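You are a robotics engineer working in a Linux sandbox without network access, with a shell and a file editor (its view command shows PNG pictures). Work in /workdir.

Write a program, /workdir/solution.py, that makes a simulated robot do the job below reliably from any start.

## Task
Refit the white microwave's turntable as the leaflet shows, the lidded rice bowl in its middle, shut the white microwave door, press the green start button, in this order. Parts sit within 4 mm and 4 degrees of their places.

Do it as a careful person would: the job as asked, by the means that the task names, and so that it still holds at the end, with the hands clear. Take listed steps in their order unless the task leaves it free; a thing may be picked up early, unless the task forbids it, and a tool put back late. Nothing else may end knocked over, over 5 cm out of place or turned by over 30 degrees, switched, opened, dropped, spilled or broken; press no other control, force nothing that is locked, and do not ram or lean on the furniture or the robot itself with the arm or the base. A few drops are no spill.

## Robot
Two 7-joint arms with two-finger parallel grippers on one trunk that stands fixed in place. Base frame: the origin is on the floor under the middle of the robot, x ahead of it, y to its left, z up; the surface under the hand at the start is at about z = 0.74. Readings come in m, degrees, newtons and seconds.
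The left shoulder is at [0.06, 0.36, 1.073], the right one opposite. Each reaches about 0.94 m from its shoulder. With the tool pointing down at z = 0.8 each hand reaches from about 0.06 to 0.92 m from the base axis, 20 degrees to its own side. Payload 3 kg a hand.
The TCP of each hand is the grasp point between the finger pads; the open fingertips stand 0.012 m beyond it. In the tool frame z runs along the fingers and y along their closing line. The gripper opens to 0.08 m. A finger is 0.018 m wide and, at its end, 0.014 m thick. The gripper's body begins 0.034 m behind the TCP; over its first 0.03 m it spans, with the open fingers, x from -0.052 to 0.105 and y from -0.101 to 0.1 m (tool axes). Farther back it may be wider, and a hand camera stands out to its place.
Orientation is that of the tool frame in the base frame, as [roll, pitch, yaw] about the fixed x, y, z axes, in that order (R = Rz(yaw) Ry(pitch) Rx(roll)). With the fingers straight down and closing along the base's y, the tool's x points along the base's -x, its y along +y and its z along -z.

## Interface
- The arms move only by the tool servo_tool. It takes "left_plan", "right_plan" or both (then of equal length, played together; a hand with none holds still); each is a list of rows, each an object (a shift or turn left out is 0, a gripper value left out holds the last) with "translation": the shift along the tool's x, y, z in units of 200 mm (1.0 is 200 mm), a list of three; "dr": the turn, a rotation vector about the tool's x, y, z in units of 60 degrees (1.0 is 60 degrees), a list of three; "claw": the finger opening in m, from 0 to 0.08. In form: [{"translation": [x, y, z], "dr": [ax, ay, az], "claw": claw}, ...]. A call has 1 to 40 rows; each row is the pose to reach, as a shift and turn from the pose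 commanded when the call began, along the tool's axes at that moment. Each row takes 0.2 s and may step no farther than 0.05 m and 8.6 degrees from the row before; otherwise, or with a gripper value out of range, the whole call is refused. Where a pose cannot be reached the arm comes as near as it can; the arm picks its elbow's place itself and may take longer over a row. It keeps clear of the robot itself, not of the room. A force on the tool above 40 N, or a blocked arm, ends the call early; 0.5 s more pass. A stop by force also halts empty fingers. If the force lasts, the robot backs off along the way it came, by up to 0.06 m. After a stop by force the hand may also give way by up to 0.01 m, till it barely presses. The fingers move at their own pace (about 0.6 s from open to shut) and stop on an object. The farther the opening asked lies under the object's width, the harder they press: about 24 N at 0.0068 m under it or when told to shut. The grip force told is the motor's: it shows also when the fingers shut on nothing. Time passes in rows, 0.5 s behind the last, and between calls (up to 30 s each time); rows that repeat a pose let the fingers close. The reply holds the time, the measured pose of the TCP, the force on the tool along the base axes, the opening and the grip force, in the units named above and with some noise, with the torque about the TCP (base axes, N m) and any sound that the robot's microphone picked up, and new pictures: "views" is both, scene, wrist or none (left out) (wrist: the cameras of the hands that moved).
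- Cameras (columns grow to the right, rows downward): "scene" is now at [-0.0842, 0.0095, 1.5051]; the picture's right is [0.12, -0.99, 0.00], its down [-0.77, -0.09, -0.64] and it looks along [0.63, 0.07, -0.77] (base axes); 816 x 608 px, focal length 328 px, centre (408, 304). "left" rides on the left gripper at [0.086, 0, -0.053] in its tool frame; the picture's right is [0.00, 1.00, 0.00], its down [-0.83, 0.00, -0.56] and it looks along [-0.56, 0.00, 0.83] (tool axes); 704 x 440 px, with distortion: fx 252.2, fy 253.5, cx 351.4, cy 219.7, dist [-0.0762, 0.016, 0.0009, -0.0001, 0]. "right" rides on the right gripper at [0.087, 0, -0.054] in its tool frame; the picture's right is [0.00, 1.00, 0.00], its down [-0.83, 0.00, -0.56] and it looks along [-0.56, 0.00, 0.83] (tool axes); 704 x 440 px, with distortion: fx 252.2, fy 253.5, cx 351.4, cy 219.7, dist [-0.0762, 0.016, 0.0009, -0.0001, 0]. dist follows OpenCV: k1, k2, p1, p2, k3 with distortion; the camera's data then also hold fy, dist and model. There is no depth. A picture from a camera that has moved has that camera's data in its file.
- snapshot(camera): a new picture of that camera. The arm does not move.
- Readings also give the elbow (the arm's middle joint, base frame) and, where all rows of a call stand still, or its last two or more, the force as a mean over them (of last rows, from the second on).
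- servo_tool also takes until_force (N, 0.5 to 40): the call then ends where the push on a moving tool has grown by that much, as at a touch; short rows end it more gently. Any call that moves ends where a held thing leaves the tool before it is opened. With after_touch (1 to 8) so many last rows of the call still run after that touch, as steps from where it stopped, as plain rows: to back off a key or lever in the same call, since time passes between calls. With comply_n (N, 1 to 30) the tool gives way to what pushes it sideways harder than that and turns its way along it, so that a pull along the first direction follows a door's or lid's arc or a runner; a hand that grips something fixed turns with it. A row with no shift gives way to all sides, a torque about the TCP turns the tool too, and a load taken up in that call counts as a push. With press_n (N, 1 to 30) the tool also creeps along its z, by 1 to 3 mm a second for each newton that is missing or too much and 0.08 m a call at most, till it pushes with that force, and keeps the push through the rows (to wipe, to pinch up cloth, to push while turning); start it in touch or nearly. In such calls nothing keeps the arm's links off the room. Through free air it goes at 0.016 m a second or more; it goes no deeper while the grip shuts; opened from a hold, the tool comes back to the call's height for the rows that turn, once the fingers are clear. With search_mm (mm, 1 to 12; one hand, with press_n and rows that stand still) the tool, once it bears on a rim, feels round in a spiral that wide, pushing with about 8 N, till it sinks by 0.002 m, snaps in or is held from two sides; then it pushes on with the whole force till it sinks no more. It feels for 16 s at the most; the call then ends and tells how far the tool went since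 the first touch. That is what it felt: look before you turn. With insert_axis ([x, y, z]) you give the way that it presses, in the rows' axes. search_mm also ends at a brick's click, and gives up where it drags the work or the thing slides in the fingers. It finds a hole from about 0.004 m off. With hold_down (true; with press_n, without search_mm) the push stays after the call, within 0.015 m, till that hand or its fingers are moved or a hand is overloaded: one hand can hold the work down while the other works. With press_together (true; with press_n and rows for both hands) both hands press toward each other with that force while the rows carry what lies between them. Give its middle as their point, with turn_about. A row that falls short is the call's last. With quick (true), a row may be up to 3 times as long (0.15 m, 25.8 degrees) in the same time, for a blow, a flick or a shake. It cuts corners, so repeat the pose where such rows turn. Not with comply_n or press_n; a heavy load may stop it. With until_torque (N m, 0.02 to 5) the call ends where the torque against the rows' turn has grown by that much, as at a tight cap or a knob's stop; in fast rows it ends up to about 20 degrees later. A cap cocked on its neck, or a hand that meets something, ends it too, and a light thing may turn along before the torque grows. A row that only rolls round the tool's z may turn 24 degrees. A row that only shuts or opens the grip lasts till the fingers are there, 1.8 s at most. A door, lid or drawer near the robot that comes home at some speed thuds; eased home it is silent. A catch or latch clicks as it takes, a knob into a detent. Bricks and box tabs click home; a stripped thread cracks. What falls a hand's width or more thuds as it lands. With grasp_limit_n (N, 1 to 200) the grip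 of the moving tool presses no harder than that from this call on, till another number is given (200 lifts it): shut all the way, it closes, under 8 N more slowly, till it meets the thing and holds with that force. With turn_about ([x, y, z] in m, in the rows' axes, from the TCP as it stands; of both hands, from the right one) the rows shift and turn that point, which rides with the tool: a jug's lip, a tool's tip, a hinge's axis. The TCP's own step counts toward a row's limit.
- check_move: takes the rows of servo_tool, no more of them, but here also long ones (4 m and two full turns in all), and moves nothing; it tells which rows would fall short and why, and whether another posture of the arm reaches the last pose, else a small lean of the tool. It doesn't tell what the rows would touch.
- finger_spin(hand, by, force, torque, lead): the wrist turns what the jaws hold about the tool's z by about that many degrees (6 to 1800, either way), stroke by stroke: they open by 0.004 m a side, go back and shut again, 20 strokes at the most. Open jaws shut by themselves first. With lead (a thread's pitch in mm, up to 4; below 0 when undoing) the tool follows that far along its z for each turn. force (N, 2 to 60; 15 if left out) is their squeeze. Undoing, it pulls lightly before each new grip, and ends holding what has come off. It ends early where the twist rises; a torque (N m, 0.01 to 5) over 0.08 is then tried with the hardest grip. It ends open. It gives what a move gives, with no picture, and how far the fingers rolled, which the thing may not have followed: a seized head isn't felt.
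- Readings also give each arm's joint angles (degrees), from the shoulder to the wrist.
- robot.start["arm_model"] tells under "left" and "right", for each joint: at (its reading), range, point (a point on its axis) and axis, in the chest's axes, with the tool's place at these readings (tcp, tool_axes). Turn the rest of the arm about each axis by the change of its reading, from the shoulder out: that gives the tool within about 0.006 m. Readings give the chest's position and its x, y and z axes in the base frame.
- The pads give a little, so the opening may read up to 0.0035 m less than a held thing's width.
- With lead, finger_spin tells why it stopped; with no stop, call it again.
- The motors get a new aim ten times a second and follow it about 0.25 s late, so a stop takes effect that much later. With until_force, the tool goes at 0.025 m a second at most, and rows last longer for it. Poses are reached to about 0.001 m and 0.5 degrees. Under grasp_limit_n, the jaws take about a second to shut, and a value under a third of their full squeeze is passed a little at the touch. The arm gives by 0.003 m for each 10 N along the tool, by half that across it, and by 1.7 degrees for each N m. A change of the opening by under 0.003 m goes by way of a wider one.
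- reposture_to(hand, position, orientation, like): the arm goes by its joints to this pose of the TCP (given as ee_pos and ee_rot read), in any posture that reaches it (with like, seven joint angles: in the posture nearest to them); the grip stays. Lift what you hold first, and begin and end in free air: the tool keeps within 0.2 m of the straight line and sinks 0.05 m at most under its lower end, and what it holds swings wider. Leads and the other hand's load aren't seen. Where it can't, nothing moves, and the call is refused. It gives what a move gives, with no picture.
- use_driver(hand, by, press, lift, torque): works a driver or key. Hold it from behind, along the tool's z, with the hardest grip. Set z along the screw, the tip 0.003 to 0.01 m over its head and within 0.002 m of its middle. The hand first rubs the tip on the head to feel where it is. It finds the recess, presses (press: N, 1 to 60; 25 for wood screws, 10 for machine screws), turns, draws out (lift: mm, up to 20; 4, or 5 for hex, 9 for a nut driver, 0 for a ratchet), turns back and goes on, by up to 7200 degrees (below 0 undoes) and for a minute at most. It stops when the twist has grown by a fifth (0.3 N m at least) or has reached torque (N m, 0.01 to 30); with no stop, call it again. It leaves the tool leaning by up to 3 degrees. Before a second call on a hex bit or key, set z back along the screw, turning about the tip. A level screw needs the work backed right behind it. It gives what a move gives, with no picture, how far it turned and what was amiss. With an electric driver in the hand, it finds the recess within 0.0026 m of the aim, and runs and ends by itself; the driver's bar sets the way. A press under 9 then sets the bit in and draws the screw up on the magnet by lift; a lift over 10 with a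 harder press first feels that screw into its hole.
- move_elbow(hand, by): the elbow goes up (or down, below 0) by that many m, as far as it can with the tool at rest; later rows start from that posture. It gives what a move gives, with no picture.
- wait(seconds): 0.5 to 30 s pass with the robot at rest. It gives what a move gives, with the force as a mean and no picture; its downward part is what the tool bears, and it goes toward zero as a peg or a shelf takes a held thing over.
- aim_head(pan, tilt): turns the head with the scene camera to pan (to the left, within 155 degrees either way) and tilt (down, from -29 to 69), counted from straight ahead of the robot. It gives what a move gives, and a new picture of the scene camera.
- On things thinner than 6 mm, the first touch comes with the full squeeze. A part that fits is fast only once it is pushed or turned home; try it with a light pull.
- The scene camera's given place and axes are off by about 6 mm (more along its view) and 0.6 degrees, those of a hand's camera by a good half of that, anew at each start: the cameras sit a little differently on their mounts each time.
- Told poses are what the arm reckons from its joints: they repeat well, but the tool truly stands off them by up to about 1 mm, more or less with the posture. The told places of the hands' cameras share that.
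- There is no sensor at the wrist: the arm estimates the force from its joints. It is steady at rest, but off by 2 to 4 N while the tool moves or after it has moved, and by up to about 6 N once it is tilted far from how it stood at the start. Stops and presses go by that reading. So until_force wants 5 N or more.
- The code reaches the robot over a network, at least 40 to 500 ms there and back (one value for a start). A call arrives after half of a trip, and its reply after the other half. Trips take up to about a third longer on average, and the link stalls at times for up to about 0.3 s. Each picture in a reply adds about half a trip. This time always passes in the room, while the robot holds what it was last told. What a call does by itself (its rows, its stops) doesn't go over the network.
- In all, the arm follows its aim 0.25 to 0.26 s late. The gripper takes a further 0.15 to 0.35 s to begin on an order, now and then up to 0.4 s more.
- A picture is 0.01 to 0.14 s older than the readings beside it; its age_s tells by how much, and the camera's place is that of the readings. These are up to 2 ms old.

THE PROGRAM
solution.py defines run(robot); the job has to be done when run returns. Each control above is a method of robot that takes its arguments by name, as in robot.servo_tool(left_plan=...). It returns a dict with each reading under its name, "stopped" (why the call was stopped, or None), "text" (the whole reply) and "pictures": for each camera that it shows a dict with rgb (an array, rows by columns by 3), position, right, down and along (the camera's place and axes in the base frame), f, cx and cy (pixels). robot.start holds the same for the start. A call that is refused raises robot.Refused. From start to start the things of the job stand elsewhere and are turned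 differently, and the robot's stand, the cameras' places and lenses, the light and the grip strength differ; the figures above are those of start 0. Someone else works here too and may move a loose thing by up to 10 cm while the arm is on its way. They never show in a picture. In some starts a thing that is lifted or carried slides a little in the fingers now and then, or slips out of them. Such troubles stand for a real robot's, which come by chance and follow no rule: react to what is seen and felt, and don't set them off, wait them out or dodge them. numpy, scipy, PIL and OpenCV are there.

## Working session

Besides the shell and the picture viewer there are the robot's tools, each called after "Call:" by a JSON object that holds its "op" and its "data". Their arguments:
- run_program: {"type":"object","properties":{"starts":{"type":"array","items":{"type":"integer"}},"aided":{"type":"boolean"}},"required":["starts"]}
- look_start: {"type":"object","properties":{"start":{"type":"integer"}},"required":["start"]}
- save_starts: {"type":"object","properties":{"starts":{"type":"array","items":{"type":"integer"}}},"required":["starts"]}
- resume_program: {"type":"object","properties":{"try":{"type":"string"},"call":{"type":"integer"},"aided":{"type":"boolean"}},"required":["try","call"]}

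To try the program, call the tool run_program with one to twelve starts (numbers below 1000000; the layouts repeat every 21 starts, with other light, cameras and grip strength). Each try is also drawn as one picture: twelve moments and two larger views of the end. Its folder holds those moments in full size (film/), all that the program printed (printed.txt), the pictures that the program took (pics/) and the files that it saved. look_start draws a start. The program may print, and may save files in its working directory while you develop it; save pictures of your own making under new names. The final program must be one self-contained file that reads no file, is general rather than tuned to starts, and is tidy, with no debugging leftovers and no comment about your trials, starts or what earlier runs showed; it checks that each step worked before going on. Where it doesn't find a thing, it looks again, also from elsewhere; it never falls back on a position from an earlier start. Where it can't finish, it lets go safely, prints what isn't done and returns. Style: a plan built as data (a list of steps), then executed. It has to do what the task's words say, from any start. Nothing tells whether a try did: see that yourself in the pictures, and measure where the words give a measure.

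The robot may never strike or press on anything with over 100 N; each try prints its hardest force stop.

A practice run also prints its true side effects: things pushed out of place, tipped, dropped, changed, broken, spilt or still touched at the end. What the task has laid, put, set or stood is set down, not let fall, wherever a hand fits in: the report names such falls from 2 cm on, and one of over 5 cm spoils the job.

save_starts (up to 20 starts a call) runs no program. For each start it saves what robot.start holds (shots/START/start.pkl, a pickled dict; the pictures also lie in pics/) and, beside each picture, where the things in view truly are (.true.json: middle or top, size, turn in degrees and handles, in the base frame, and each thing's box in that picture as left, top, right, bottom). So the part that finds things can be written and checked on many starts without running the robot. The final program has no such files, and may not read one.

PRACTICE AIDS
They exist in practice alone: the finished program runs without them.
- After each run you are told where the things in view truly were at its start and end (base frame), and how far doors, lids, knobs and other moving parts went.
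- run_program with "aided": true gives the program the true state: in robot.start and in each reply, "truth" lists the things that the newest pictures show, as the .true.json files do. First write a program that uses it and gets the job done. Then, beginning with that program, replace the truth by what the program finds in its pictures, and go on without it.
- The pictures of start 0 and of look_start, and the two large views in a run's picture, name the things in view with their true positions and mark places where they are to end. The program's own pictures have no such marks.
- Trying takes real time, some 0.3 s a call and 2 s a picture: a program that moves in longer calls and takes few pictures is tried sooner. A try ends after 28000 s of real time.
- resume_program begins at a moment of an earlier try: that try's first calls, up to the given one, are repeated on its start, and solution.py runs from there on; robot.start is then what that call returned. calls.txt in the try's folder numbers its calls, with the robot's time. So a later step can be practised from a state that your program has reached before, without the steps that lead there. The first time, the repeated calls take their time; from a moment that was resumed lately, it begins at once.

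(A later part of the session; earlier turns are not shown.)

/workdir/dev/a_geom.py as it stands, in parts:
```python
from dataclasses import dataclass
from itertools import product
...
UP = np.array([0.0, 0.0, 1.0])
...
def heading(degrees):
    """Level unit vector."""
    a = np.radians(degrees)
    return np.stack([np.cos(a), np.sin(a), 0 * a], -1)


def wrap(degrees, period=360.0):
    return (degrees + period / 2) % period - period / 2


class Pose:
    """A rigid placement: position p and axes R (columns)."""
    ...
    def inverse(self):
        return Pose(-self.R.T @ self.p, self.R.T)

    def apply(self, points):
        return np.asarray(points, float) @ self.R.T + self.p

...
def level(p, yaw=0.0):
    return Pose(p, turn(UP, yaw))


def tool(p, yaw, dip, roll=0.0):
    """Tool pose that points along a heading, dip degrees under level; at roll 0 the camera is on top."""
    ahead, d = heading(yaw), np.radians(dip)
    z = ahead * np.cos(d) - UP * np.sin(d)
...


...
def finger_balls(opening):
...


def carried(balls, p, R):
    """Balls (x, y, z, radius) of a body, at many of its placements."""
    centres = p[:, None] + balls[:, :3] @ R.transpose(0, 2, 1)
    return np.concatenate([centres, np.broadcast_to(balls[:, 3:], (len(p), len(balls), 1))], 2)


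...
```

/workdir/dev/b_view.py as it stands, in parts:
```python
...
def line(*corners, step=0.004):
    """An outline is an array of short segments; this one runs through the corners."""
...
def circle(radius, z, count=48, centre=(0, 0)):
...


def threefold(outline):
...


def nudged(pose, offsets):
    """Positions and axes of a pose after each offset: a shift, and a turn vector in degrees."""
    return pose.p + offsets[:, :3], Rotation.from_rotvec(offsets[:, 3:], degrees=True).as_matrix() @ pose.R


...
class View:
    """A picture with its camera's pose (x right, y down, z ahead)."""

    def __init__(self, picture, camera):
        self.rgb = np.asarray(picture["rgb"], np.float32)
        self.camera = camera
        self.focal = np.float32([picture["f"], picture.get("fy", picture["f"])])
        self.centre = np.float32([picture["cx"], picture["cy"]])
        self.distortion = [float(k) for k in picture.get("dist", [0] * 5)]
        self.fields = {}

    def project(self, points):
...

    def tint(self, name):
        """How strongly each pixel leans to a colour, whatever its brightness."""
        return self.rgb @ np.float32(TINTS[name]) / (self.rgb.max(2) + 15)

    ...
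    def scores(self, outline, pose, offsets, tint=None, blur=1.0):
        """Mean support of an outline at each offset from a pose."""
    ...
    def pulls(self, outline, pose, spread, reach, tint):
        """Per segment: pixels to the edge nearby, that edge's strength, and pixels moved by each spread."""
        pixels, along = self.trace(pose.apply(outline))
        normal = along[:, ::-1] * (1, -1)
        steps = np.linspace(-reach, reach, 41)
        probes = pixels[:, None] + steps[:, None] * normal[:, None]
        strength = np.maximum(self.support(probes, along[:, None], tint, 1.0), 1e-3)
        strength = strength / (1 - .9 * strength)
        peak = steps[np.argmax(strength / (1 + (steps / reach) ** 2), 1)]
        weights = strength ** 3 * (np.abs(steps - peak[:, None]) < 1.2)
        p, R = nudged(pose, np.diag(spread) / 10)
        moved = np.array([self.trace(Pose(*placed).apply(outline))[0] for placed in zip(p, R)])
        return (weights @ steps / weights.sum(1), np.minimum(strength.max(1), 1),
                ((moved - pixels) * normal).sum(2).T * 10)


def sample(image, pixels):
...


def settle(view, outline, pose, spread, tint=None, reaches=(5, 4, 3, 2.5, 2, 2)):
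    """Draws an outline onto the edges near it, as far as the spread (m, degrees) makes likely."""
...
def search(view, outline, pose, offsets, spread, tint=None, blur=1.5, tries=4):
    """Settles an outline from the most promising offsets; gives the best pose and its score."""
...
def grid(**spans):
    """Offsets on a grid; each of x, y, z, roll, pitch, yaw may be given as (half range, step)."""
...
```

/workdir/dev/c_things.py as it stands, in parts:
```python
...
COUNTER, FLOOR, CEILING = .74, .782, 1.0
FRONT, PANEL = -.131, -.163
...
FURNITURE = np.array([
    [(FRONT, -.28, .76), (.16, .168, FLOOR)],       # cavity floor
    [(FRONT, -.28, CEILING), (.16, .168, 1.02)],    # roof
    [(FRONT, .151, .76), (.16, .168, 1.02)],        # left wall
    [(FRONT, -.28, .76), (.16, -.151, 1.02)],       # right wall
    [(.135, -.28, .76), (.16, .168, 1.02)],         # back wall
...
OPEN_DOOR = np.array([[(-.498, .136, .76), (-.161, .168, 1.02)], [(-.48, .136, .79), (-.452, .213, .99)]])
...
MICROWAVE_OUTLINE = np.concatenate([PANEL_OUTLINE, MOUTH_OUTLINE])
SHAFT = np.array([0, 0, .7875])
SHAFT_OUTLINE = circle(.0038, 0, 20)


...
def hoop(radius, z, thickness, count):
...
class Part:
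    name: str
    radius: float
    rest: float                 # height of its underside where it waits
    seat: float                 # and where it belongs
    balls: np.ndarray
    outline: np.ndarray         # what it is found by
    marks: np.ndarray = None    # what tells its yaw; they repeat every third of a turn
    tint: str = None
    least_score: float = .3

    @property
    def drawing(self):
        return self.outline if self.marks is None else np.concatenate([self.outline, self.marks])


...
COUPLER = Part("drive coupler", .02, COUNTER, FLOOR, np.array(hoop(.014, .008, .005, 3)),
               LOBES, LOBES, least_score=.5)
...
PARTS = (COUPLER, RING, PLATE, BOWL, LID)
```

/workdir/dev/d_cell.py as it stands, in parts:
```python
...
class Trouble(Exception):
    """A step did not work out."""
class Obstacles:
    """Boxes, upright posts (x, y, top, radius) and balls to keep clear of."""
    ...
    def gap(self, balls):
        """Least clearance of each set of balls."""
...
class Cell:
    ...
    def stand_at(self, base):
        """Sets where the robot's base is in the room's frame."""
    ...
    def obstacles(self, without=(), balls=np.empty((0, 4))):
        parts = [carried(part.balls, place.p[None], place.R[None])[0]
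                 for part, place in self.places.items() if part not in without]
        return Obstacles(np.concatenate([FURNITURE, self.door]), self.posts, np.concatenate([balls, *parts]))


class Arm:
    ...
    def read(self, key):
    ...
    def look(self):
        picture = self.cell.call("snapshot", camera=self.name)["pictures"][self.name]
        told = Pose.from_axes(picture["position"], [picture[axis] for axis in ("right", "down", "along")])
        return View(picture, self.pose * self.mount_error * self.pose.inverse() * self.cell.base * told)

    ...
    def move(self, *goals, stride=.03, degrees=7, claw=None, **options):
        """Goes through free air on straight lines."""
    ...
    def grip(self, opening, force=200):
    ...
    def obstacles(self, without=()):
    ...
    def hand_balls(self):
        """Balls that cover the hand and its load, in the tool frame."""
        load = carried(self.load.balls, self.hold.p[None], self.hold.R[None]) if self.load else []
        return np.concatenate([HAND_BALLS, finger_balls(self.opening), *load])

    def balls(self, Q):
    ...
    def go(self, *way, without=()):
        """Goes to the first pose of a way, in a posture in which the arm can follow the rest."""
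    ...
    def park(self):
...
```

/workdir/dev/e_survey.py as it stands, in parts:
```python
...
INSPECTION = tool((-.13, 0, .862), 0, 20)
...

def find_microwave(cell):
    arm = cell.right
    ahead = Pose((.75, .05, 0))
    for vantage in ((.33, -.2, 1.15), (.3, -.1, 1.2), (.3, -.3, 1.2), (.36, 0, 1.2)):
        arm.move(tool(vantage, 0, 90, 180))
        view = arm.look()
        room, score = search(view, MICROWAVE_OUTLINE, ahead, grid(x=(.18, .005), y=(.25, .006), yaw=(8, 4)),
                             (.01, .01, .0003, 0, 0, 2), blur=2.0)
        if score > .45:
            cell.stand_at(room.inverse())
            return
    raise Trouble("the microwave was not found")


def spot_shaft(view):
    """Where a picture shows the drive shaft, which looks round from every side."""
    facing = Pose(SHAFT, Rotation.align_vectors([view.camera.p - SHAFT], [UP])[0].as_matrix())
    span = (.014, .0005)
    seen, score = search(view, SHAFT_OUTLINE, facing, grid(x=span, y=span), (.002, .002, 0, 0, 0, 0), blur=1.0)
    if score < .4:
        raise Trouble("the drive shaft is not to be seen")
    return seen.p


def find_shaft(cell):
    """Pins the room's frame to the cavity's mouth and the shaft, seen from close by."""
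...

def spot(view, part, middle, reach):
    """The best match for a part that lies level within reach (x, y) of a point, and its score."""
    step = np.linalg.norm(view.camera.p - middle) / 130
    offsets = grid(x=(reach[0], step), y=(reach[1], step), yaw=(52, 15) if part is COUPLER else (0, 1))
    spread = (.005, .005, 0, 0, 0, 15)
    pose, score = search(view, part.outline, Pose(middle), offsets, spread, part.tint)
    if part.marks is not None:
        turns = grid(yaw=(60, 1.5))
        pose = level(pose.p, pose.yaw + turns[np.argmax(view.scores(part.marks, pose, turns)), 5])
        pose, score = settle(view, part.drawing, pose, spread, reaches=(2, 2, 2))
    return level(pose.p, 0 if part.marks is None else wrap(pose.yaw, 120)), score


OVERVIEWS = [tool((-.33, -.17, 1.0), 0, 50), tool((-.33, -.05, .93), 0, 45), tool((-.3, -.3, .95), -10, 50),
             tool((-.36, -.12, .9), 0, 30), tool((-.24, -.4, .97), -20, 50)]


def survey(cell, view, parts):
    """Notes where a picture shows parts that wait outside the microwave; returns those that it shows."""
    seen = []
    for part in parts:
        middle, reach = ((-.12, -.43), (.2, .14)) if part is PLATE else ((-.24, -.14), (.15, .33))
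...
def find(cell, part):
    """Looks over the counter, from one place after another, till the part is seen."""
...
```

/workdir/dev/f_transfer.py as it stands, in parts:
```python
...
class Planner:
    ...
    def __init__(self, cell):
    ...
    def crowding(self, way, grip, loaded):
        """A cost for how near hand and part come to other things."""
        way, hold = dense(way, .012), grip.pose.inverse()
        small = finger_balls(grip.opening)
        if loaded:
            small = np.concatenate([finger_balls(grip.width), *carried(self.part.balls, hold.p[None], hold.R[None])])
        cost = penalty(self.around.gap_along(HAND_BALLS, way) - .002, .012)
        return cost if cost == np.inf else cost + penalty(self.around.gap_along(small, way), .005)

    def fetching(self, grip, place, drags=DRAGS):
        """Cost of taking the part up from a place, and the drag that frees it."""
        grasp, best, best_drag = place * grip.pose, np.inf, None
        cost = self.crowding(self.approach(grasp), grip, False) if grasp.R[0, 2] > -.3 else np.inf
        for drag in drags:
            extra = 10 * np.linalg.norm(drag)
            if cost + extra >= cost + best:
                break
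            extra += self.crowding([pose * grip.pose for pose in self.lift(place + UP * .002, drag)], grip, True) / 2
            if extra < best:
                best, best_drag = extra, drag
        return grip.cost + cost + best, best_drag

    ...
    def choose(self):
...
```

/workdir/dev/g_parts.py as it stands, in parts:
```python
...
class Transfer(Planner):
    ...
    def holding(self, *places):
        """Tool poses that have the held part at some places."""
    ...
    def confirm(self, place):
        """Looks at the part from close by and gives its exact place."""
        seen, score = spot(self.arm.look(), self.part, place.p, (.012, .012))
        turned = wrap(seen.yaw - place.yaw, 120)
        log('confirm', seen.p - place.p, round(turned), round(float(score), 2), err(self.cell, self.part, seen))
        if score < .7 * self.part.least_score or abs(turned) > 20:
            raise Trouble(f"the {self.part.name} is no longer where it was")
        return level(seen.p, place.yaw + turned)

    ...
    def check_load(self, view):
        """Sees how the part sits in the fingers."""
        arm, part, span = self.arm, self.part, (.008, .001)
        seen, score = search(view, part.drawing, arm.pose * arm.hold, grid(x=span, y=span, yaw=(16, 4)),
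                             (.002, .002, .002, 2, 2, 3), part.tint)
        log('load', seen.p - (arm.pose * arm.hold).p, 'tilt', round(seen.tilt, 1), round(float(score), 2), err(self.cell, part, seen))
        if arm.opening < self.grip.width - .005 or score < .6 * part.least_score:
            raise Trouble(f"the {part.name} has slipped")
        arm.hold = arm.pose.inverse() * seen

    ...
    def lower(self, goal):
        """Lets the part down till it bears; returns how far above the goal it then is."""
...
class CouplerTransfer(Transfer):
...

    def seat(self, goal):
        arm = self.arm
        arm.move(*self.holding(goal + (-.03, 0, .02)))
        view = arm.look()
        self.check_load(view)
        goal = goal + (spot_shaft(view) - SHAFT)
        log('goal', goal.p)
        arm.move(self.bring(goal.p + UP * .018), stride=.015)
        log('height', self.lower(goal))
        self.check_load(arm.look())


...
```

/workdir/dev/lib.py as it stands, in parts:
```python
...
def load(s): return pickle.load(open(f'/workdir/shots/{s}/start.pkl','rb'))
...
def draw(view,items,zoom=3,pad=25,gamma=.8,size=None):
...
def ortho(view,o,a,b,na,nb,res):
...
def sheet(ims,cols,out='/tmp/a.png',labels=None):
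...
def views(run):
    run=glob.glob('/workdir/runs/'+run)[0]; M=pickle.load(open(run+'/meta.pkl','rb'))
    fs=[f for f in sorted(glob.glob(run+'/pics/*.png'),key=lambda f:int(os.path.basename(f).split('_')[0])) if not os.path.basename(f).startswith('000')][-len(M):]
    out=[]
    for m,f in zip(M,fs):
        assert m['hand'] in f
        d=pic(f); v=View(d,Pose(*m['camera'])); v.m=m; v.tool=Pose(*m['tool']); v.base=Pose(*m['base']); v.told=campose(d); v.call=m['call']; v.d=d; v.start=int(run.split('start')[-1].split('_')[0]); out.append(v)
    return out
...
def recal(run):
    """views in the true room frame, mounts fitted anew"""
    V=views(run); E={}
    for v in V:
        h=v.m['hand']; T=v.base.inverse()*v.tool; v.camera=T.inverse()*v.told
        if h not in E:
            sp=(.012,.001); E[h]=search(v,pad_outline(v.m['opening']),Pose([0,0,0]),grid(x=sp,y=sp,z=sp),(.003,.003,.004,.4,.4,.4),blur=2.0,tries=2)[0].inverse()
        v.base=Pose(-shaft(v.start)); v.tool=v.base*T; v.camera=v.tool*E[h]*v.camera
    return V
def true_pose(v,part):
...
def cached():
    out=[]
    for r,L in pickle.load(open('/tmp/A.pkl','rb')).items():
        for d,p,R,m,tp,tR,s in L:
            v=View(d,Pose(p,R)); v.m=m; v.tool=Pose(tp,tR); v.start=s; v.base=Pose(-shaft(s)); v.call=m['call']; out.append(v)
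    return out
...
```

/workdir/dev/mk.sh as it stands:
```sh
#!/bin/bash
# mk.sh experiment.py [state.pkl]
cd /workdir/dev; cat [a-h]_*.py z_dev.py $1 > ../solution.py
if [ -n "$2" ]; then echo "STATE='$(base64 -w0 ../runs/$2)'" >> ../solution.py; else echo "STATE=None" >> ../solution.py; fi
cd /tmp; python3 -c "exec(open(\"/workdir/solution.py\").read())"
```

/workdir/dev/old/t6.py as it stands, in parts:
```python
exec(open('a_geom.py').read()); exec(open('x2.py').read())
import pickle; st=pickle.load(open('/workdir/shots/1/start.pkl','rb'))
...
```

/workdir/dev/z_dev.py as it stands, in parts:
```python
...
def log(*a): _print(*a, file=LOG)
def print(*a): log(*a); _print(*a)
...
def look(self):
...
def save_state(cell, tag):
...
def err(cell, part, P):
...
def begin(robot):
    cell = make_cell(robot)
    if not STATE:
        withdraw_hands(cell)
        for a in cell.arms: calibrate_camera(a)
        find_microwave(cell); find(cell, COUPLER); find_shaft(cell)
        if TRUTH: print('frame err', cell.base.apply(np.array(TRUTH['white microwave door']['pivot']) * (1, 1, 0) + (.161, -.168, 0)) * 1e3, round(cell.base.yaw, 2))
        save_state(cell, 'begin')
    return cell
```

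```bash
cd /workdir/dev; python3 - <<'E'
s=open('e_survey.py').read()
a=s.index('def spot_shaft'); b=s.index('def spot(view')
s=s[:a]+'''def spot_shaft(view):
    """Where a close picture shows the drive shaft: unlike its shadow, it has fine detail."""
    grey = np.sqrt(view.rgb.mean(2))
    detail = np.abs(cv2.GaussianBlur(grey, (0, 0), 1.0) - cv2.GaussianBlur(grey, (0, 0), 2.0))
    points = SHAFT + grid(x=(.008, .0004), y=(.008, .0004))[:, :3]
    best = points[np.argmax(sample(cv2.GaussianBlur(detail, (0, 0), 5.0), view.project(points)[None]))]
    facing = Pose(best, Rotation.align_vectors([view.camera.p - best], [UP])[0].as_matrix())
    return settle(view, SHAFT_OUTLINE, facing, (.001, .001, 0, 0, 0, 0), reaches=(3, 2.5, 2))[0].p


'''+s[b:]
s=s.replace('''            cell.stand_at(room.inverse())
            return
    raise Trouble("the microwave was not found")
''','''            break
    else:
        raise Trouble("the microwave was not found")
    cell.stand_at(room.inverse())
    cell.left.park()
    arm.go(OVERVIEWS[0])
    room, _ = search(arm.look(), MICROWAVE_OUTLINE, Pose((0, 0, 0)), grid(x=(.008, .002), y=(.008, .002), yaw=(1, .5)),
                     (.004, .004, 0, 0, 0, .5))
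    cell.stand_at(room.inverse() * cell.base)
''')
open('e_survey.py','w').write(s)
s=open('z_dev.py').read()
s=s.replace("find_microwave(cell); find(cell, COUPLER); find_shaft(cell)","find_microwave(cell)")
open('z_dev.py','w').write(s)
s=open('g_parts.py').read()
s=s.replace("goal + (-.03, 0, .02)","goal + (-.038, 0, .02)")
open('g_parts.py','w').write(s)
E
cat > t2.py <<'E'
from lib import *
V=cached()+recal('017*')
for v in V:
    d=np.linalg.norm(v.camera.p-SHAFT)
    if d<.24 and v.tool.p[0]>-.14 and not (v.start==1 and v.call>58): print(v.start,v.call,v.m['hand'],round(d,3),((spot_shaft(v)-SHAFT)*1e3).round(1))
E
python3 t2.py
```

```text
3 17 right 0.238 [-3.1  1.3  0. ]
3 21 right 0.138 [-0.9  3.6  0. ]
3 41 left 0.229 [-3.6  4.4  0. ]
3 51 left 0.166 [-0.2  2.9  0. ]
14 17 right 0.222 [-0.5 -0.3  0. ]
14 42 left 0.226 [-4.4 -2.4  0. ]
15 16 right 0.226 [-0.2  0.6  0. ]
15 44 left 0.227 [-2.4  0.3  0. ]
6 43 right 0.233 [-0.9  1.4  0. ]
1 16 right 0.226 [-3.5  1.9  0. ]
1 18 right 0.138 [-0.5  3.9  0. ]
1 58 right 0.131 [-0.2  2.6  0. ]
```

```bash
cd /workdir/dev; cat > t2.py <<'E'
from lib import *
V=cached()+recal('016*')+recal('017*')
ims=[];lab=[]
for v in V:
    d=np.linalg.norm(v.camera.p-SHAFT)
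    if d<.24 and v.tool.p[0]>-.14 and not (v.start==1 and v.call>58):
        im=ortho(v,(.012,.012,.792),(0,-1,0),(-1,0,0),240,240,.0001); ims.append((im/im.max()*255).astype(np.uint8)); lab.append('%d %d %.2f'%(v.start,v.call,d))
sheet(ims,5,labels=lab)
E
python3 t2.py
```

```text
(no output)
```

View /tmp/a.png

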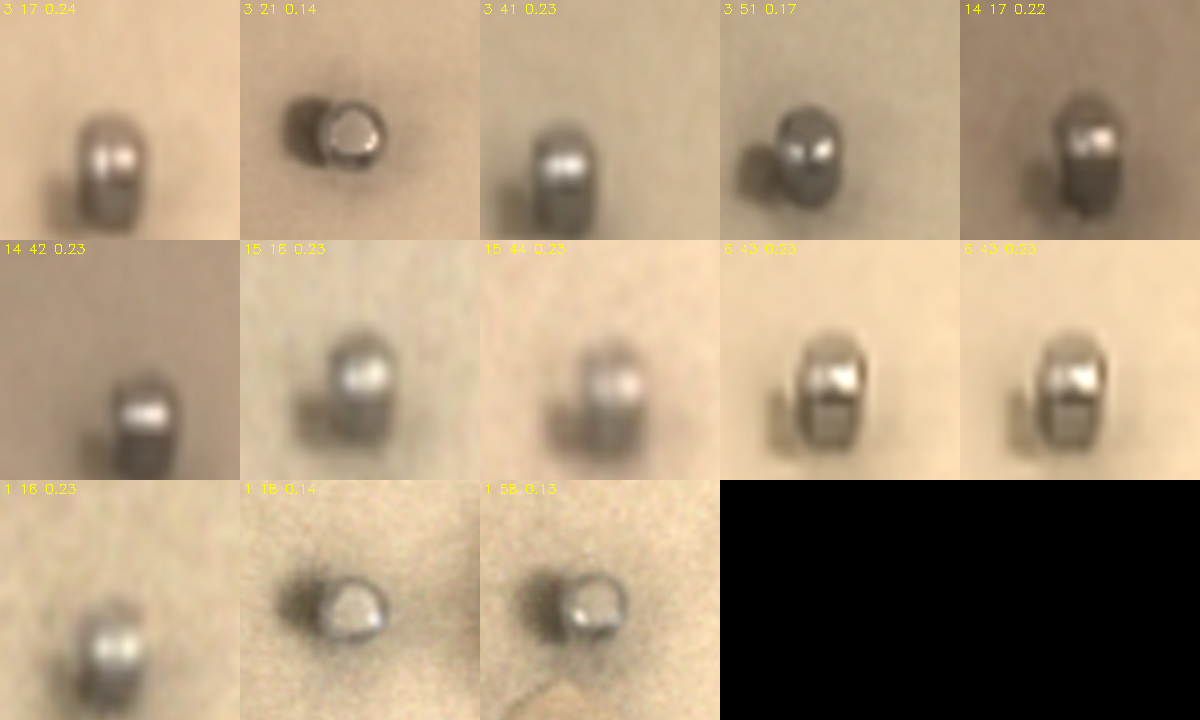

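```bash
cd /workdir/dev; python3 - <<'E'
s=open('e_survey.py').read()
a=s.index('def spot_shaft'); b=s.index('def spot(view')
s=s[:a]+'''def spot_shaft(view):
    """How far off its expected place a close picture shows the drive shaft: a bright top, dark all round."""
    grey = cv2.GaussianBlur(np.log(view.rgb.mean(2) + 8), (0, 0), .8)
    shifts = grid(x=(.008, .0002), y=(.008, .0002))[:, :3]
    top, rim = (sample(grey, view.project(SHAFT_TOP + shifts[:, None] + radius * heading(np.arange(0, 360, 15))))
                for radius in (.0017, .0033))
    return shifts[np.argmax(np.tanh((top - rim) / .15).mean(1))]


'''+s[b:]
open('e_survey.py','w').write(s)
s=open('c_things.py').read()
s=s.replace('''SHAFT = np.array([0, 0, .7875])
SHAFT_OUTLINE = circle(.0038, 0, 20)
''','''SHAFT_TOP = np.array([0, 0, .79])
''')
open('c_things.py','w').write(s)
s=open('g_parts.py').read()
s=s.replace("goal + (spot_shaft(view) - SHAFT)","goal + spot_shaft(view)")
s+='''
    def seat(self, goal):
        arm = self.arm
        arm.move(*self.holding(goal + UP * .02))
        view = arm.look()
        self.check_load(view)
        log('coupler', spot(view, COUPLER, np.array([0,0,FLOOR]), (.008,.008))[0].p)
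        log('height', self.lower(goal))
        self.check_load(arm.look())
'''
open('g_parts.py','w').write(s)
E
cat > t2.py <<'E'
from lib import *
V=cached()+recal('017*')
for v in V:
    d=np.linalg.norm(v.camera.p-SHAFT_TOP)
    if d<.24 and v.tool.p[0]>-.14 and not (v.start==1 and v.call>58): print(v.start,v.call,v.m['hand'],round(d,3),((spot_shaft(v))*1e3).round(1))
E
python3 t2.py
cat > x1.py <<'E'
def do(cell,cls):
    for k in range(3):
        find(cell,cls.part)
        t=cls(cell); trip=t.choose(); t.run(trip)
        if trip.goal.p[0]>FRONT: break
    a=trip.arm; a.grip(.08); a.go(INSPECTION); v=a.look()
    P,sc=spot(v,cls.part,np.array([0,0,cls.part.seat]),(.02,.02)); print(P.p,P.yaw,sc,err(cell,cls.part,P))
    save_state(cell,cls.part.name.split()[-1])
def run(robot):
    cell=begin(robot)
    do(cell,CouplerTransfer); do(cell,RingTransfer)
E
./mk.sh x1.py
```

```text
3 17 right 0.236 [-2.4  0.8  0. ]
3 21 right 0.136 [-1.2  0.8  0. ]
3 41 left 0.227 [-3.   3.6  0. ]
3 51 left 0.164 [-2.   3.2  0. ]
14 17 right 0.22 [-0.6 -1.2  0. ]
14 42 left 0.224 [-4.  -2.6  0. ]
15 16 right 0.224 [-0.2 -0.4  0. ]
15 44 left 0.225 [-1.2 -1.8  0. ]
6 43 right 0.231 [0.  0.8 0. ]
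1 16 right 0.224 [-3.4  0.4  0. ]
1 18 right 0.135 [-0.8  0.8  0. ]
1 58 right 0.129 [-0.4  0.8  0. ]
```

Call:
{"op": "run_program", "data": {"starts": [1], "aided": true}}

```text
start 1: the program crashed; ended at 142 s after 72 calls; force stops 0; side effects: none; picture: runs/018_start1/film.png
truly, at the start (base frame, m): roller ring middle [0.495, 0.232, 0.747], turned -84.0 degrees; small glass turntable middle [0.638, -0.291, 0.784], turned -93.0 degrees; bowl of lemon rice middle [0.442, 0.026, 0.767], turned -90.0 degrees; splatter lid middle [0.544, -0.112, 0.758], turned -93.0 degrees; drive coupler middle [0.533, 0.124, 0.746], turned -86.0 degrees; white microwave door middle [0.402, 0.315, 0.89], turned to 90.0 degrees (shut 0.0, open 90.0); green start button middle [0.566, -0.085, 0.812], slid to -0.0 (shut 0.0, open 0.003); turntable leaflet middle [0.766, 0.098, 1.153], turned -93.0 degrees; white microwave time dial middle [0.559, -0.063, 0.89], turned to 0.0 degrees (shut 0.0, open 300.0); red stop button middle [0.566, -0.041, 0.812], slid to -0.0 (shut 0.0, open 0.003); drying stand middle [0.638, -0.291, 0.76], turned -93.0 degrees
truly, at the end (base frame, m): roller ring middle [0.495, 0.232, 0.747], turned -84.0 degrees; bowl of lemon rice middle [0.406, -0.033, 0.767], turned -85.0 degrees; drive coupler middle [0.729, 0.157, 0.789], turned 149.0 degrees; white microwave door middle [0.402, 0.315, 0.89], turned to 90.0 degrees (shut 0.0, open 90.0); white microwave time dial middle [0.559, -0.063, 0.89], turned to 0.0 degrees (shut 0.0, open 300.0)
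truly, parts that move: white microwave door turns from 0 (shut) to 90 (open) degrees: 90 at the start, 90 to 90 on the way, 90 at the end; green start button slides from 0 (shut) to 3 (open) mm: -0 at the start, -0 to -0 on the way, -0 at the end; white microwave time dial turns from 0 (shut) to 300 (open) degrees: 0 at the start, 0 to 0 on the way, 0 at the end; red stop button slides from 0 (shut) to 3 (open) mm: -0 at the start, -0 to -0 on the way, -0 at the end; turntable drive shaft turns from 0 (shut) to 90 (open) degrees: 0 at the start, -0.2 to 0 on the way, -0.2 at the end
frame err [-1.1165  0.8596  0.0763] 0.32
[-0.0084  0.0082  0.782 ] 3.8477202333696923 0.4849419 ERR [-7.4  6.9 -1.1] 5 true [-0.001  0.001  0.783] yaw -121 tilt 0
Traceback (most recent call last):
  File "solution.py", line 1124, in run
    do(cell,CouplerTransfer); do(cell,RingTransfer)
                              ~~^^^^^^^^^^^^^^^^^^^
  File "solution.py", line 1117, in do
    t=cls(cell); trip=t.choose(); t.run(trip)
                                  ~~~~~^^^^^^
  File "solution.py", line 941, in run
    self.fetch(trip)
    ~~~~~~~~~~^^^^^^
  File "solution.py", line 970, in fetch
    place = self.cell.places[part] = self.confirm(place)
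                                     ~~~~~~~~~~~~^^^^^^^
  File "solution.py", line 959, in confirm
    raise Trouble(f"the {self.part.name} is no longer where it was")
<run_path>.Trouble: the roller ring is no longer where it was
```

```bash
cd /workdir/runs/018_start1; grep -n "bowl" log.txt | cut -c1-150; tail -32 log.txt | cut -c1-170; cd /workdir/dev; cat > v.py <<'E'
from lib import *
V={v.call:v for v in views(sys.argv[1]+'*')}
ks=[int(k) for k in sys.argv[2].split(',')]; ks=[list(V)[k] if k<0 else k for k in ks]
ims=[]
for k in ks:
    v=V[k]; items=[(p.drawing,true_pose(v,p)) for p in PARTS if true_pose(v,p)] if len(sys.argv)>3 else []
    ims.append(draw(v,items or [(circle(.001,0),Pose([0,0,0]))],zoom=1,pad=5000))
sheet(ims,2,labels=ks)
E
python3 v.py 018 -2,-1 t
```

```text
14:survey rice bowl [-0.2905 -0.1343  0.74  ] 0 0.79 ERR [-1.2  0.5  0.4] -0 true [-0.289 -0.135  0.74 ] yaw 0 tilt 0
35:survey rice bowl [-0.3266 -0.1933  0.74  ] 0 0.79 ERR [-1.5  0.7  0.4] -5 true [-0.325 -0.194  0.74 ] yaw 5 tilt 0
74:survey rice bowl [-0.3263 -0.1934  0.74  ] 0 0.79 ERR [-1.3  0.5  0.4] -5 true [-0.325 -0.194  0.74 ] yaw 5 tilt 0
goal [-0.002   0.0014  0.782 ]
  #47 r serv t96 [-0.014   0.0017  0.8156] h-0 d40 F [-0.8 -1.6  1.6] o0.0340 g21 q [61, 69, -33, 69, -34, 18, -93]  
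  #48 r serv t97 [-0.0141  0.0018  0.8115] h-0 d40 F [-2.  -0.1  2.7] o0.0340 g21 q [61, 69, -33, 69, -34, 18, -93]  
  #49 r serv t100 [-0.0133  0.0007  0.7991] h-0 d40 F [-0.7 -0.3  3.2] o0.0340 g21 q [61, 71, -33, 67, -34, 18, -92]  {'stopped': "stopped in row 12 (right hand): the for
height 0.0011817989620871439
load [0.0004 0.0001 0.0004] tilt 0.6 0.62 ERR [-0.3 -0.3  0.5] -1 true [-0.001  0.001  0.783] yaw -121 tilt 1
  #51 r serv t102 [-0.0133  0.0007  0.7991] h-0 d40 F [-1.1 -0.2  2.1] o0.0478 g0 q [60, 71, -33, 67, -34, 17, -92]  
  #52 r serv t104 [-0.0325  0.0001  0.8401] h-0 d40 F [-1.4 -1.2  2.1] o0.0478 g0 q [64, 63, -34, 76, -36, 17, -92]  
  #53 r serv t106 [-0.0324  0.0001  0.8401] h-0 d40 F [-1.5 -0.9  1.8] o0.0799 g0 q [64, 63, -34, 76, -36, 17, -92]  
  #54 r serv t108 [-0.1299  0.0005  0.8622] h0 d20 F [-2.1 -1.3  2.2] o0.0799 g0 q [100, 75, -66, 98, -45, 8, -56]  
[-0.0084  0.0082  0.782 ] 3.8477202333696923 0.4849419 ERR [-7.4  6.9 -1.1] 5 true [-0.001  0.001  0.783] yaw -121 tilt 0
STATE coupler call 55 t 107.8
  #56 r serv t110 [-0.1299  0.0005  0.8624] h0 d20 F [-2.4 -1.6  2.2] o0.0799 g0 q [100, 75, -66, 98, -45, 8, -56]  
  #57 r serv t111 [-0.1299  0.0005  0.8624] h0 d20 F [-2.1 -1.6  2. ] o0.0799 g0 q [100, 75, -66, 98, -45, 8, -56]  
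  #58 r repo t115 [-0.1446 -0.0593  0.8477] h-11 d28 F [-1.6 -1.5  2.9] o0.0799 g0 q [94, 59, -54, 105, -52, 20, -58] off 2 
  #59 r repo t118 [-0.2683 -0.0549  1.013 ] h-8 d22 F [-3.1 -1.6  1.3] o0.0799 g0 q [90, 16, -30, 122, -83, 55, -58] off 3 
  #60 r repo t120 [-0.399  -0.1284  1.3543] h1 d-17 F [-2.8 -3.7  4.1] o0.0799 g0 q [94, -28, -13, 139, -115, 92, -59] off 4 
  #61 r repo t122 [-0.3303 -0.1705  0.9994] h0 d50 F [-0.7 -0.7  2. ] o0.0799 g0 q [98, -14, -46, 146, -74, 42, -71] off 3 
  #62 r serv t123 [-0.3294 -0.1692  1.0003] h-0 d50 F [-0.2 -1.9  1.9] o0.0799 g0 q [98, -14, -46, 146, -74, 42, -71]  
survey roller ring [-0.2415  0.0709  0.74  ] 6 0.51 ERR [-0.  -0.2 -0.1] -1 true [-0.241  0.071  0.74 ] yaw 6 tilt 0
survey glass turntable [-0.0938 -0.4492  0.78  ] -3 0.41 ERR [-2.2  1.5 -0.1] -0 true [-0.092 -0.451  0.78 ] yaw -3 tilt 0
survey rice bowl [-0.3263 -0.1934  0.74  ] 0 0.79 ERR [-1.3  0.5  0.4] -5 true [-0.325 -0.194  0.74 ] yaw 5 tilt 0
survey lid [-0.1891 -0.2727  0.74  ] 0 0.61 ERR [-2.5 -0.5 -0.1] 3 true [-0.187 -0.272  0.74 ] yaw -3 tilt 0
  #64 r serv t129 [-0.3294 -0.1692  1.0003] h-0 d50 F [-0.6 -1.6  1.2] o0.0799 g0 q [98, -14, -46, 146, -74, 42, -71]  
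  #65 r repo t131 [-0.3557 -0.1093  0.9514] h-2 d83 F [0.4 0.  1.7] o0.0799 g0 q [98, 4, -44, 135, -4, 38, -31] off 2 
  #66 r repo t134 [-0.3543 -0.0188  0.9009] h102 d65 F [-1.5 -0.1  0.5] o0.0799 g0 q [88, 21, -32, 125, 62, 32, 12] off 5 
  #67 r repo t136 [-0.3275  0.0299  0.8181] h76 d42 F [-0.4  0.4  0.6] o0.0799 g0 q [87, 40, -29, 113, 133, 28, 50] off 4 
  #68 r serv t138 [-0.3276  0.0709  0.7992] h76 d42 F [-2.1  0.3  1.2] o0.0799 g0 q [86, 46, -27, 105, 132, 26, 54]  
confirm [-0.0025 -0.0016  0.    ] 1 0.35 ERR [-2.6 -1.8 -0.1] 0 true [-0.241  0.071  0.74 ] yaw 6 tilt 0
  #70 r serv t140 [-0.3277  0.0708  0.7993] h76 d42 F [-1.2  0.5  1.5] o0.0205 g0 q [86, 46, -27, 105, 132, 26, 53]  
  #71 r serv t142 [-0.3258  0.0819  0.7677] h76 d42 F [-0.6 -0.9  2. ] o0.0205 g0 q [86, 52, -27, 100, 135, 27, 53]  
confirm [0.0008 0.0009 0.    ] -48 0.23 ERR [-1.7 -0.9 -0.1] -48 true [-0.241  0.071  0.74 ] yaw 6 tilt 0
```

View /tmp/a.png

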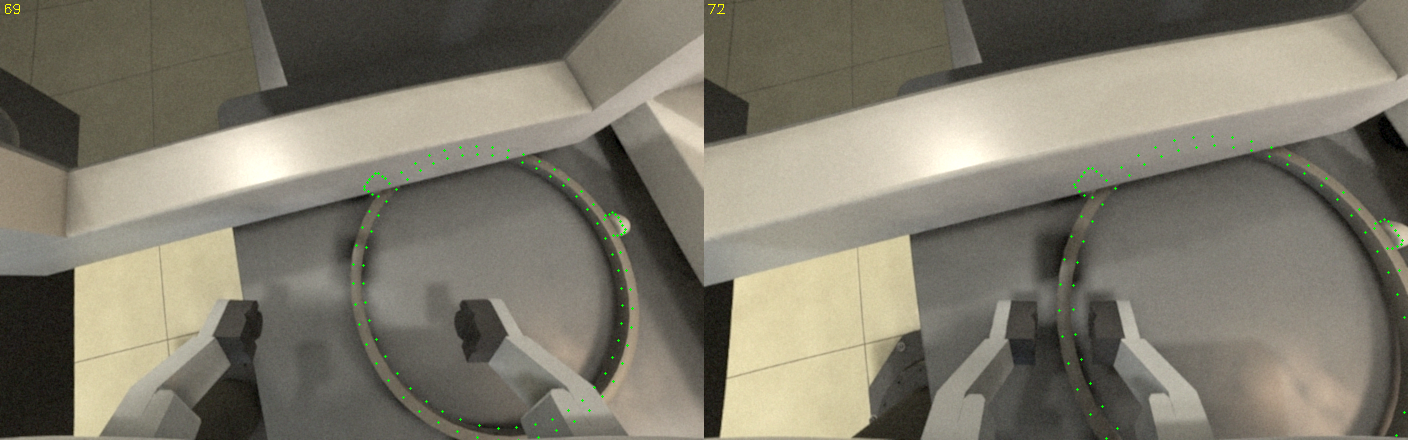

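```bash
cd /workdir/dev; python3 - <<'E'
s=open('b_view.py').read()
s=s.replace('''def nudged(''','''def tube(spine, radius, eye):
    """The outline of a round rod, seen from a point."""
    across = np.cross(spine[:, 1] - spine[:, 0], eye - spine[:, 0])[:, None]
    across *= radius / np.linalg.norm(across, axis=2, keepdims=True)
    return np.concatenate([spine + across, spine - across])


def nudged(''')
s=s.replace('''    def __init__(self, picture, camera):
        self.rgb = np.asarray(picture["rgb"], np.float32)
        self.camera = camera
''','''    def __init__(self, picture, camera, screens):
        self.rgb = np.asarray(picture["rgb"], np.float32)
        self.camera, self.screens = camera, screens
''')
s=s.replace('''    def tint(self, name):''','''    def visible(self, outline, pose):
        """Those segments of an outline that are in the picture and hidden by neither fingers nor furniture."""
        points = pose.apply(outline.mean(1))
        pixels = self.project(points)
        rays = points[:, None] + (self.camera.p - points)[:, None] * np.linspace(.04, .8, 30)[:, None]
        shown = (self.screens.gap(np.pad(rays, ((0, 0), (0, 0), (0, 1)))) > 0) & (
            (pixels > 4) & (pixels < np.array(self.rgb.shape[1::-1]) - 8)).all(1)
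        return outline[shown] if shown.mean() > .2 else outline

    def tint(self, name):''')
open('b_view.py','w').write(s)
s=open('c_things.py').read()
a=s.index('    outline: np.ndarray ')
s=s[:a]+'''    body: Callable              # the outline that it is found by, from an eye point in its frame
    marks: Callable = None      # the outline that tells its yaw; it repeats every third of a turn
    tint: str = None
    least_score: float = .3

    def outline(self, view, pose):
        eye = pose.inverse().apply(view.camera.p)
        return view.visible(np.concatenate([drawn(eye) for drawn in {self.body, self.marks} if drawn]), pose)


def lobes(eye):
    return threefold(line((7, -4.3, 11), (17, -4.3, 11), (19.4, 0, 11), (17, 4.3, 11), (7, 4.3, 11), step=2.5) / 1000)


def wheels(eye):
    return np.concatenate([tube(threefold(line((.089, 0, .007), (.096, 0, .007), step=.002)), .007, eye),
                           threefold(line((.097, -.005, .007), (.097, .005, .007)))])


def hub(eye):
    return np.concatenate([circle(.022, -.001, 24), threefold(circle(.005, -.002, 10, (-.0155, 0)))])


COUPLER = Part("drive coupler", .02, COUNTER, FLOOR, np.array(hoop(.014, .008, .005, 3)),
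               lobes, lobes, least_score=.5)
RING = Part("roller ring", .097, COUNTER, FLOOR, np.array(hoop(.083, .0075, .004, 60) + hoop(.092, .009, .0055, 3)),
            lambda eye: tube(circle(.083, .007), .003, eye), wheels)
PLATE = Part("glass turntable", .1225, .78, .796, np.array(hoop(.117, .011, .006, 48) + hoop(.09, .007, .004, 16)),
             lambda eye: circle(.122, .013, 96), hub)
BOWL = Part("rice bowl", .0605, COUNTER, .8006, np.array(hoop(.052, .046, .01, 24) + hoop(.03, .023, .02, 8)),
            lambda eye: circle(.048, .0265), tint="yellow")
LID = Part("lid", .064, COUNTER, .85,
           np.array(hoop(.06, .007, .004, 36) + hoop(.035, .009, .005, 12) + [(0, 0, .026, .011)]),
           lambda eye: circle(.0635, .0075), tint="blue")
PARTS = (COUPLER, RING, PLATE, BOWL, LID)
'''
open('c_things.py','w').write(s)
s=open('a_geom.py').read()
s=s.replace("from dataclasses","from collections.abc import Callable\nfrom dataclasses")
open('a_geom.py','w').write(s)
s=open('d_cell.py').read()
s=s.replace('''        return View(picture, self.pose * self.mount_error * self.pose.inverse() * self.cell.base * told)''','''        fingers = placed(finger_balls(self.opening), self.pose)
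        return View(picture, self.pose * self.mount_error * self.pose.inverse() * self.cell.base * told,
                    self.cell.obstacles(PARTS, fingers))''')
s=s.replace('''        parts = [carried(part.balls, place.p[None], place.R[None])[0]
                 for part, place in self.places.items() if part not in without]''','''        parts = [placed(part.balls, place) for part, place in self.places.items() if part not in without]''')
s=s.replace('''carried(self.load.balls, self.hold.p[None], self.hold.R[None]) if self.load else []''','''[placed(self.load.balls, self.hold)] if self.load else []''')
open('d_cell.py','w').write(s)
s=open('a_geom.py').read()
s=s.replace('''def carried(''','''def placed(balls, pose):
    return np.c_[pose.apply(balls[:, :3]), balls[:, 3]]


def carried(''')
open('a_geom.py','w').write(s)
s=open('b_view.py').read()
s=s.replace("Pose(*placed).apply(outline))[0] for placed in zip(p, R)","Pose(*nudge).apply(outline))[0] for nudge in zip(p, R)")
open('b_view.py','w').write(s)
s=open('f_transfer.py').read()
s=s.replace("*carried(self.part.balls, hold.p[None], hold.R[None])","placed(self.part.balls, hold)")
open('f_transfer.py','w').write(s)
s=open('e_survey.py').read()
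a=s.index('def spot(view'); b=s.index('OVERVIEWS =')
s=s[:a]+'''def spot(view, part, middle, reach):
    """The best match for a part that lies level within reach (x, y) of a point, and its score."""
    step = np.linalg.norm(view.camera.p - middle) / 130
    offsets = grid(x=(reach[0], step), y=(reach[1], step), yaw=(52, 15) if part is COUPLER else (0, 1))
    spread = (.005, .005, 0, 0, 0, 15 if part.marks else 0)
    pose, _ = search(view, part.body(UP), Pose(middle), offsets, spread, part.tint)
    if part.marks:
        turns = grid(yaw=(60, 1.5))
        pose = level(pose.p, pose.yaw + turns[np.argmax(view.scores(part.marks(UP), pose, turns)), 5])
    pose, score = settle(view, part.outline(view, pose), pose, spread, part.tint, (3, 2, 2))
    return level(pose.p, wrap(pose.yaw, 120)), score


def refine(view, part, pose, reach, spread):
    """The best match for a part near a pose, and its score."""
    step = np.linalg.norm(view.camera.p - pose.p) / 130
    offsets = grid(x=(reach, step), y=(reach, step), yaw=(20, 5) if part is COUPLER else (0, 1))
    return search(view, part.outline(view, pose), pose, offsets, spread, part.tint)


'''+s[b:]
open('e_survey.py','w').write(s)
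s=open('g_parts.py').read()
a=s.index('        seen, score = spot(self.arm.look()'); b=s.index('    def fetch')
s=s[:a]+'''        seen, score = refine(self.arm.look(), self.part, place, .01, (.003, .003, 0, 0, 0, 2))
        log('confirm', seen.p - place.p, round(float(score), 2), err(self.cell, self.part, seen))
        if score < .8 * self.part.least_score:
            raise Trouble(f"the {self.part.name} is no longer where it was")
        return seen

'''+s[b:]
s=s.replace('''        arm, part, span = self.arm, self.part, (.008, .001)
        seen, score = search(view, part.drawing, arm.pose * arm.hold, grid(x=span, y=span, yaw=(16, 4)),
                             (.002, .002, .002, 2, 2, 3), part.tint)
''','''        arm, part = self.arm, self.part
        seen, score = refine(view, part, arm.pose * arm.hold, .008, (.002, .002, .002, 2, 2, 3))
''')
open('g_parts.py','w').write(s)
s=open('lib.py').read()
s=s.replace("v=View(d,Pose(*m['camera']));","v=View(d,Pose(*m['camera']),scr(Pose(*m['tool']),m['opening']));").replace("v=View(d,Pose(p,R));","v=View(d,Pose(p,R),scr(Pose(tp,tR),m['opening']));")
s=s.replace("v.camera=v.tool*E[h]*v.camera","v.camera=v.tool*E[h]*v.camera; v.screens=scr(v.tool,v.m['opening'])")
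s+='''def scr(T,o): return Obstacles(np.concatenate([FURNITURE,OPEN_DOOR]),np.empty((0,4)),placed(finger_balls(o),T))
'''
open('lib.py','w').write(s)
E
sed -i 's/(p.drawing,true_pose(v,p))/(p.outline(v,true_pose(v,p)),true_pose(v,p))/' v.py
cat > t2.py <<'E'
from lib import *
V=[v for v in cached()+recal('017*')+recal('018*') if true_pose(v,RING) and np.linalg.norm(true_pose(v,RING).p-v.camera.p)<.42 and v.tool.p[0]<-.18]
V=[v for v in V if 40<len(RING.outline(v,true_pose(v,RING)))<=200]
print(len(V))
for R,z,r in [(.083,.007,.003),(.083,.007,.0027),(.083,.007,.0033),(.0835,.007,.003),(.0825,.007,.003),(.083,.008,.003),(.083,.006,.003)]:
    RING.body=lambda eye: tube(circle(R,z),r,eye); A=[]
    for v in V:
        T=true_pose(v,RING); P,sc=refine(v,RING,T,.01,(.003,.003,0,0,0,2)); A.append(np.r_[(P.p-T.p)[:2]*1e3,sc])
    A=np.array(A); print(R,z,r,np.median(A,0).round(2),np.percentile(np.abs(A),[10,90],axis=0).round(2).tolist(),A[-2:].round(2).tolist())
E
python3 t2.py
```

```text
29
0.083 0.007 0.003 [ 0.07 -0.46  0.53] [[0.62, 0.18, 0.46], [4.44, 3.56, 0.66]] [[5.17, -1.3, 0.53], [-1.65, -0.46, 0.47]]
0.083 0.007 0.0027 [ 0.23 -0.46  0.53] [[0.37, 0.29, 0.46], [4.27, 3.7, 0.66]] [[4.91, -1.4, 0.57], [-1.89, -0.71, 0.51]]
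0.083 0.007 0.0033 [ 0.45 -0.73  0.52] [[0.44, 0.21, 0.45], [4.63, 3.33, 0.65]] [[5.22, -1.2, 0.47], [-1.29, 0.47, 0.44]]
0.0835 0.007 0.003 [-0.06 -0.27  0.56] [[0.17, 0.25, 0.43], [4.3, 3.29, 0.67]] [[5.46, -1.7, 0.48], [-1.49, -1.16, 0.42]]
0.0825 0.007 0.003 [ 0.14 -0.53  0.54] [[0.73, 0.25, 0.45], [3.91, 3.51, 0.65]] [[-2.82, -1.07, 0.55], [-2.12, 0.01, 0.53]]
0.083 0.008 0.003 [ 0.23 -1.03  0.54] [[0.22, 0.25, 0.44], [4.2, 3.26, 0.66]] [[4.89, -1.42, 0.48], [-1.59, -0.31, 0.47]]
0.083 0.006 0.003 [-0.56  0.04  0.56] [[0.74, 0.08, 0.48], [4.3, 3.54, 0.65]] [[-2.31, -1.22, 0.57], [-1.84, -0.78, 0.46]]
```

```bash
cd /workdir/dev; cat > t2.py <<'E'
from lib import *
V=[v for v in cached()+recal('017*')+recal('018*') if true_pose(v,RING) and np.linalg.norm(true_pose(v,RING).p-v.camera.p)<.42 and v.tool.p[0]<-.18]
V=[v for v in V if 40<len(RING.outline(v,true_pose(v,RING)))<=200]
ims=[];lab=[]
for v in V:
    T=true_pose(v,RING); P,sc=refine(v,RING,T,.01,(.003,.003,0,0,0,2)); e=(P.p-T.p)[:2]*1e3
    if np.linalg.norm(e)>2.5:
        ims.append(draw(v,[(RING.outline(v,P),P)],size=(440,400),pad=12)); lab.append('%d %d %s %.2f'%(v.start,v.call,e.round(1),sc))
print(lab); sheet(ims[:9],3,labels=lab)
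E
python3 t2.py
```

```text
['3 26 [-8.8 -8.8] 0.00', '3 29 [2.4 3.6] 0.55', '14 19 [ 3.4 -1.6] 0.68', '14 28 [ 3.8 -1.2] 0.58', '14 46 [ 0.7 -3.5] 0.73', '15 18 [ 3.2 -0.1] 0.64', '15 27 [-11.1 -11.1] 0.00', '15 30 [4.3 1.5] 0.53', '15 32 [ 3.5 -2.3] 0.51', '15 34 [ 1.6 -3.2] 0.60', '15 46 [ 2. -2.] 0.66', '1 26 [-2.3 -1.2] 0.50', '1 50 [ 4.  -1.1] 0.52', '1 39 [ 4.1 -0.9] 0.51', '1 69 [ 5.2 -1.3] 0.53']
```

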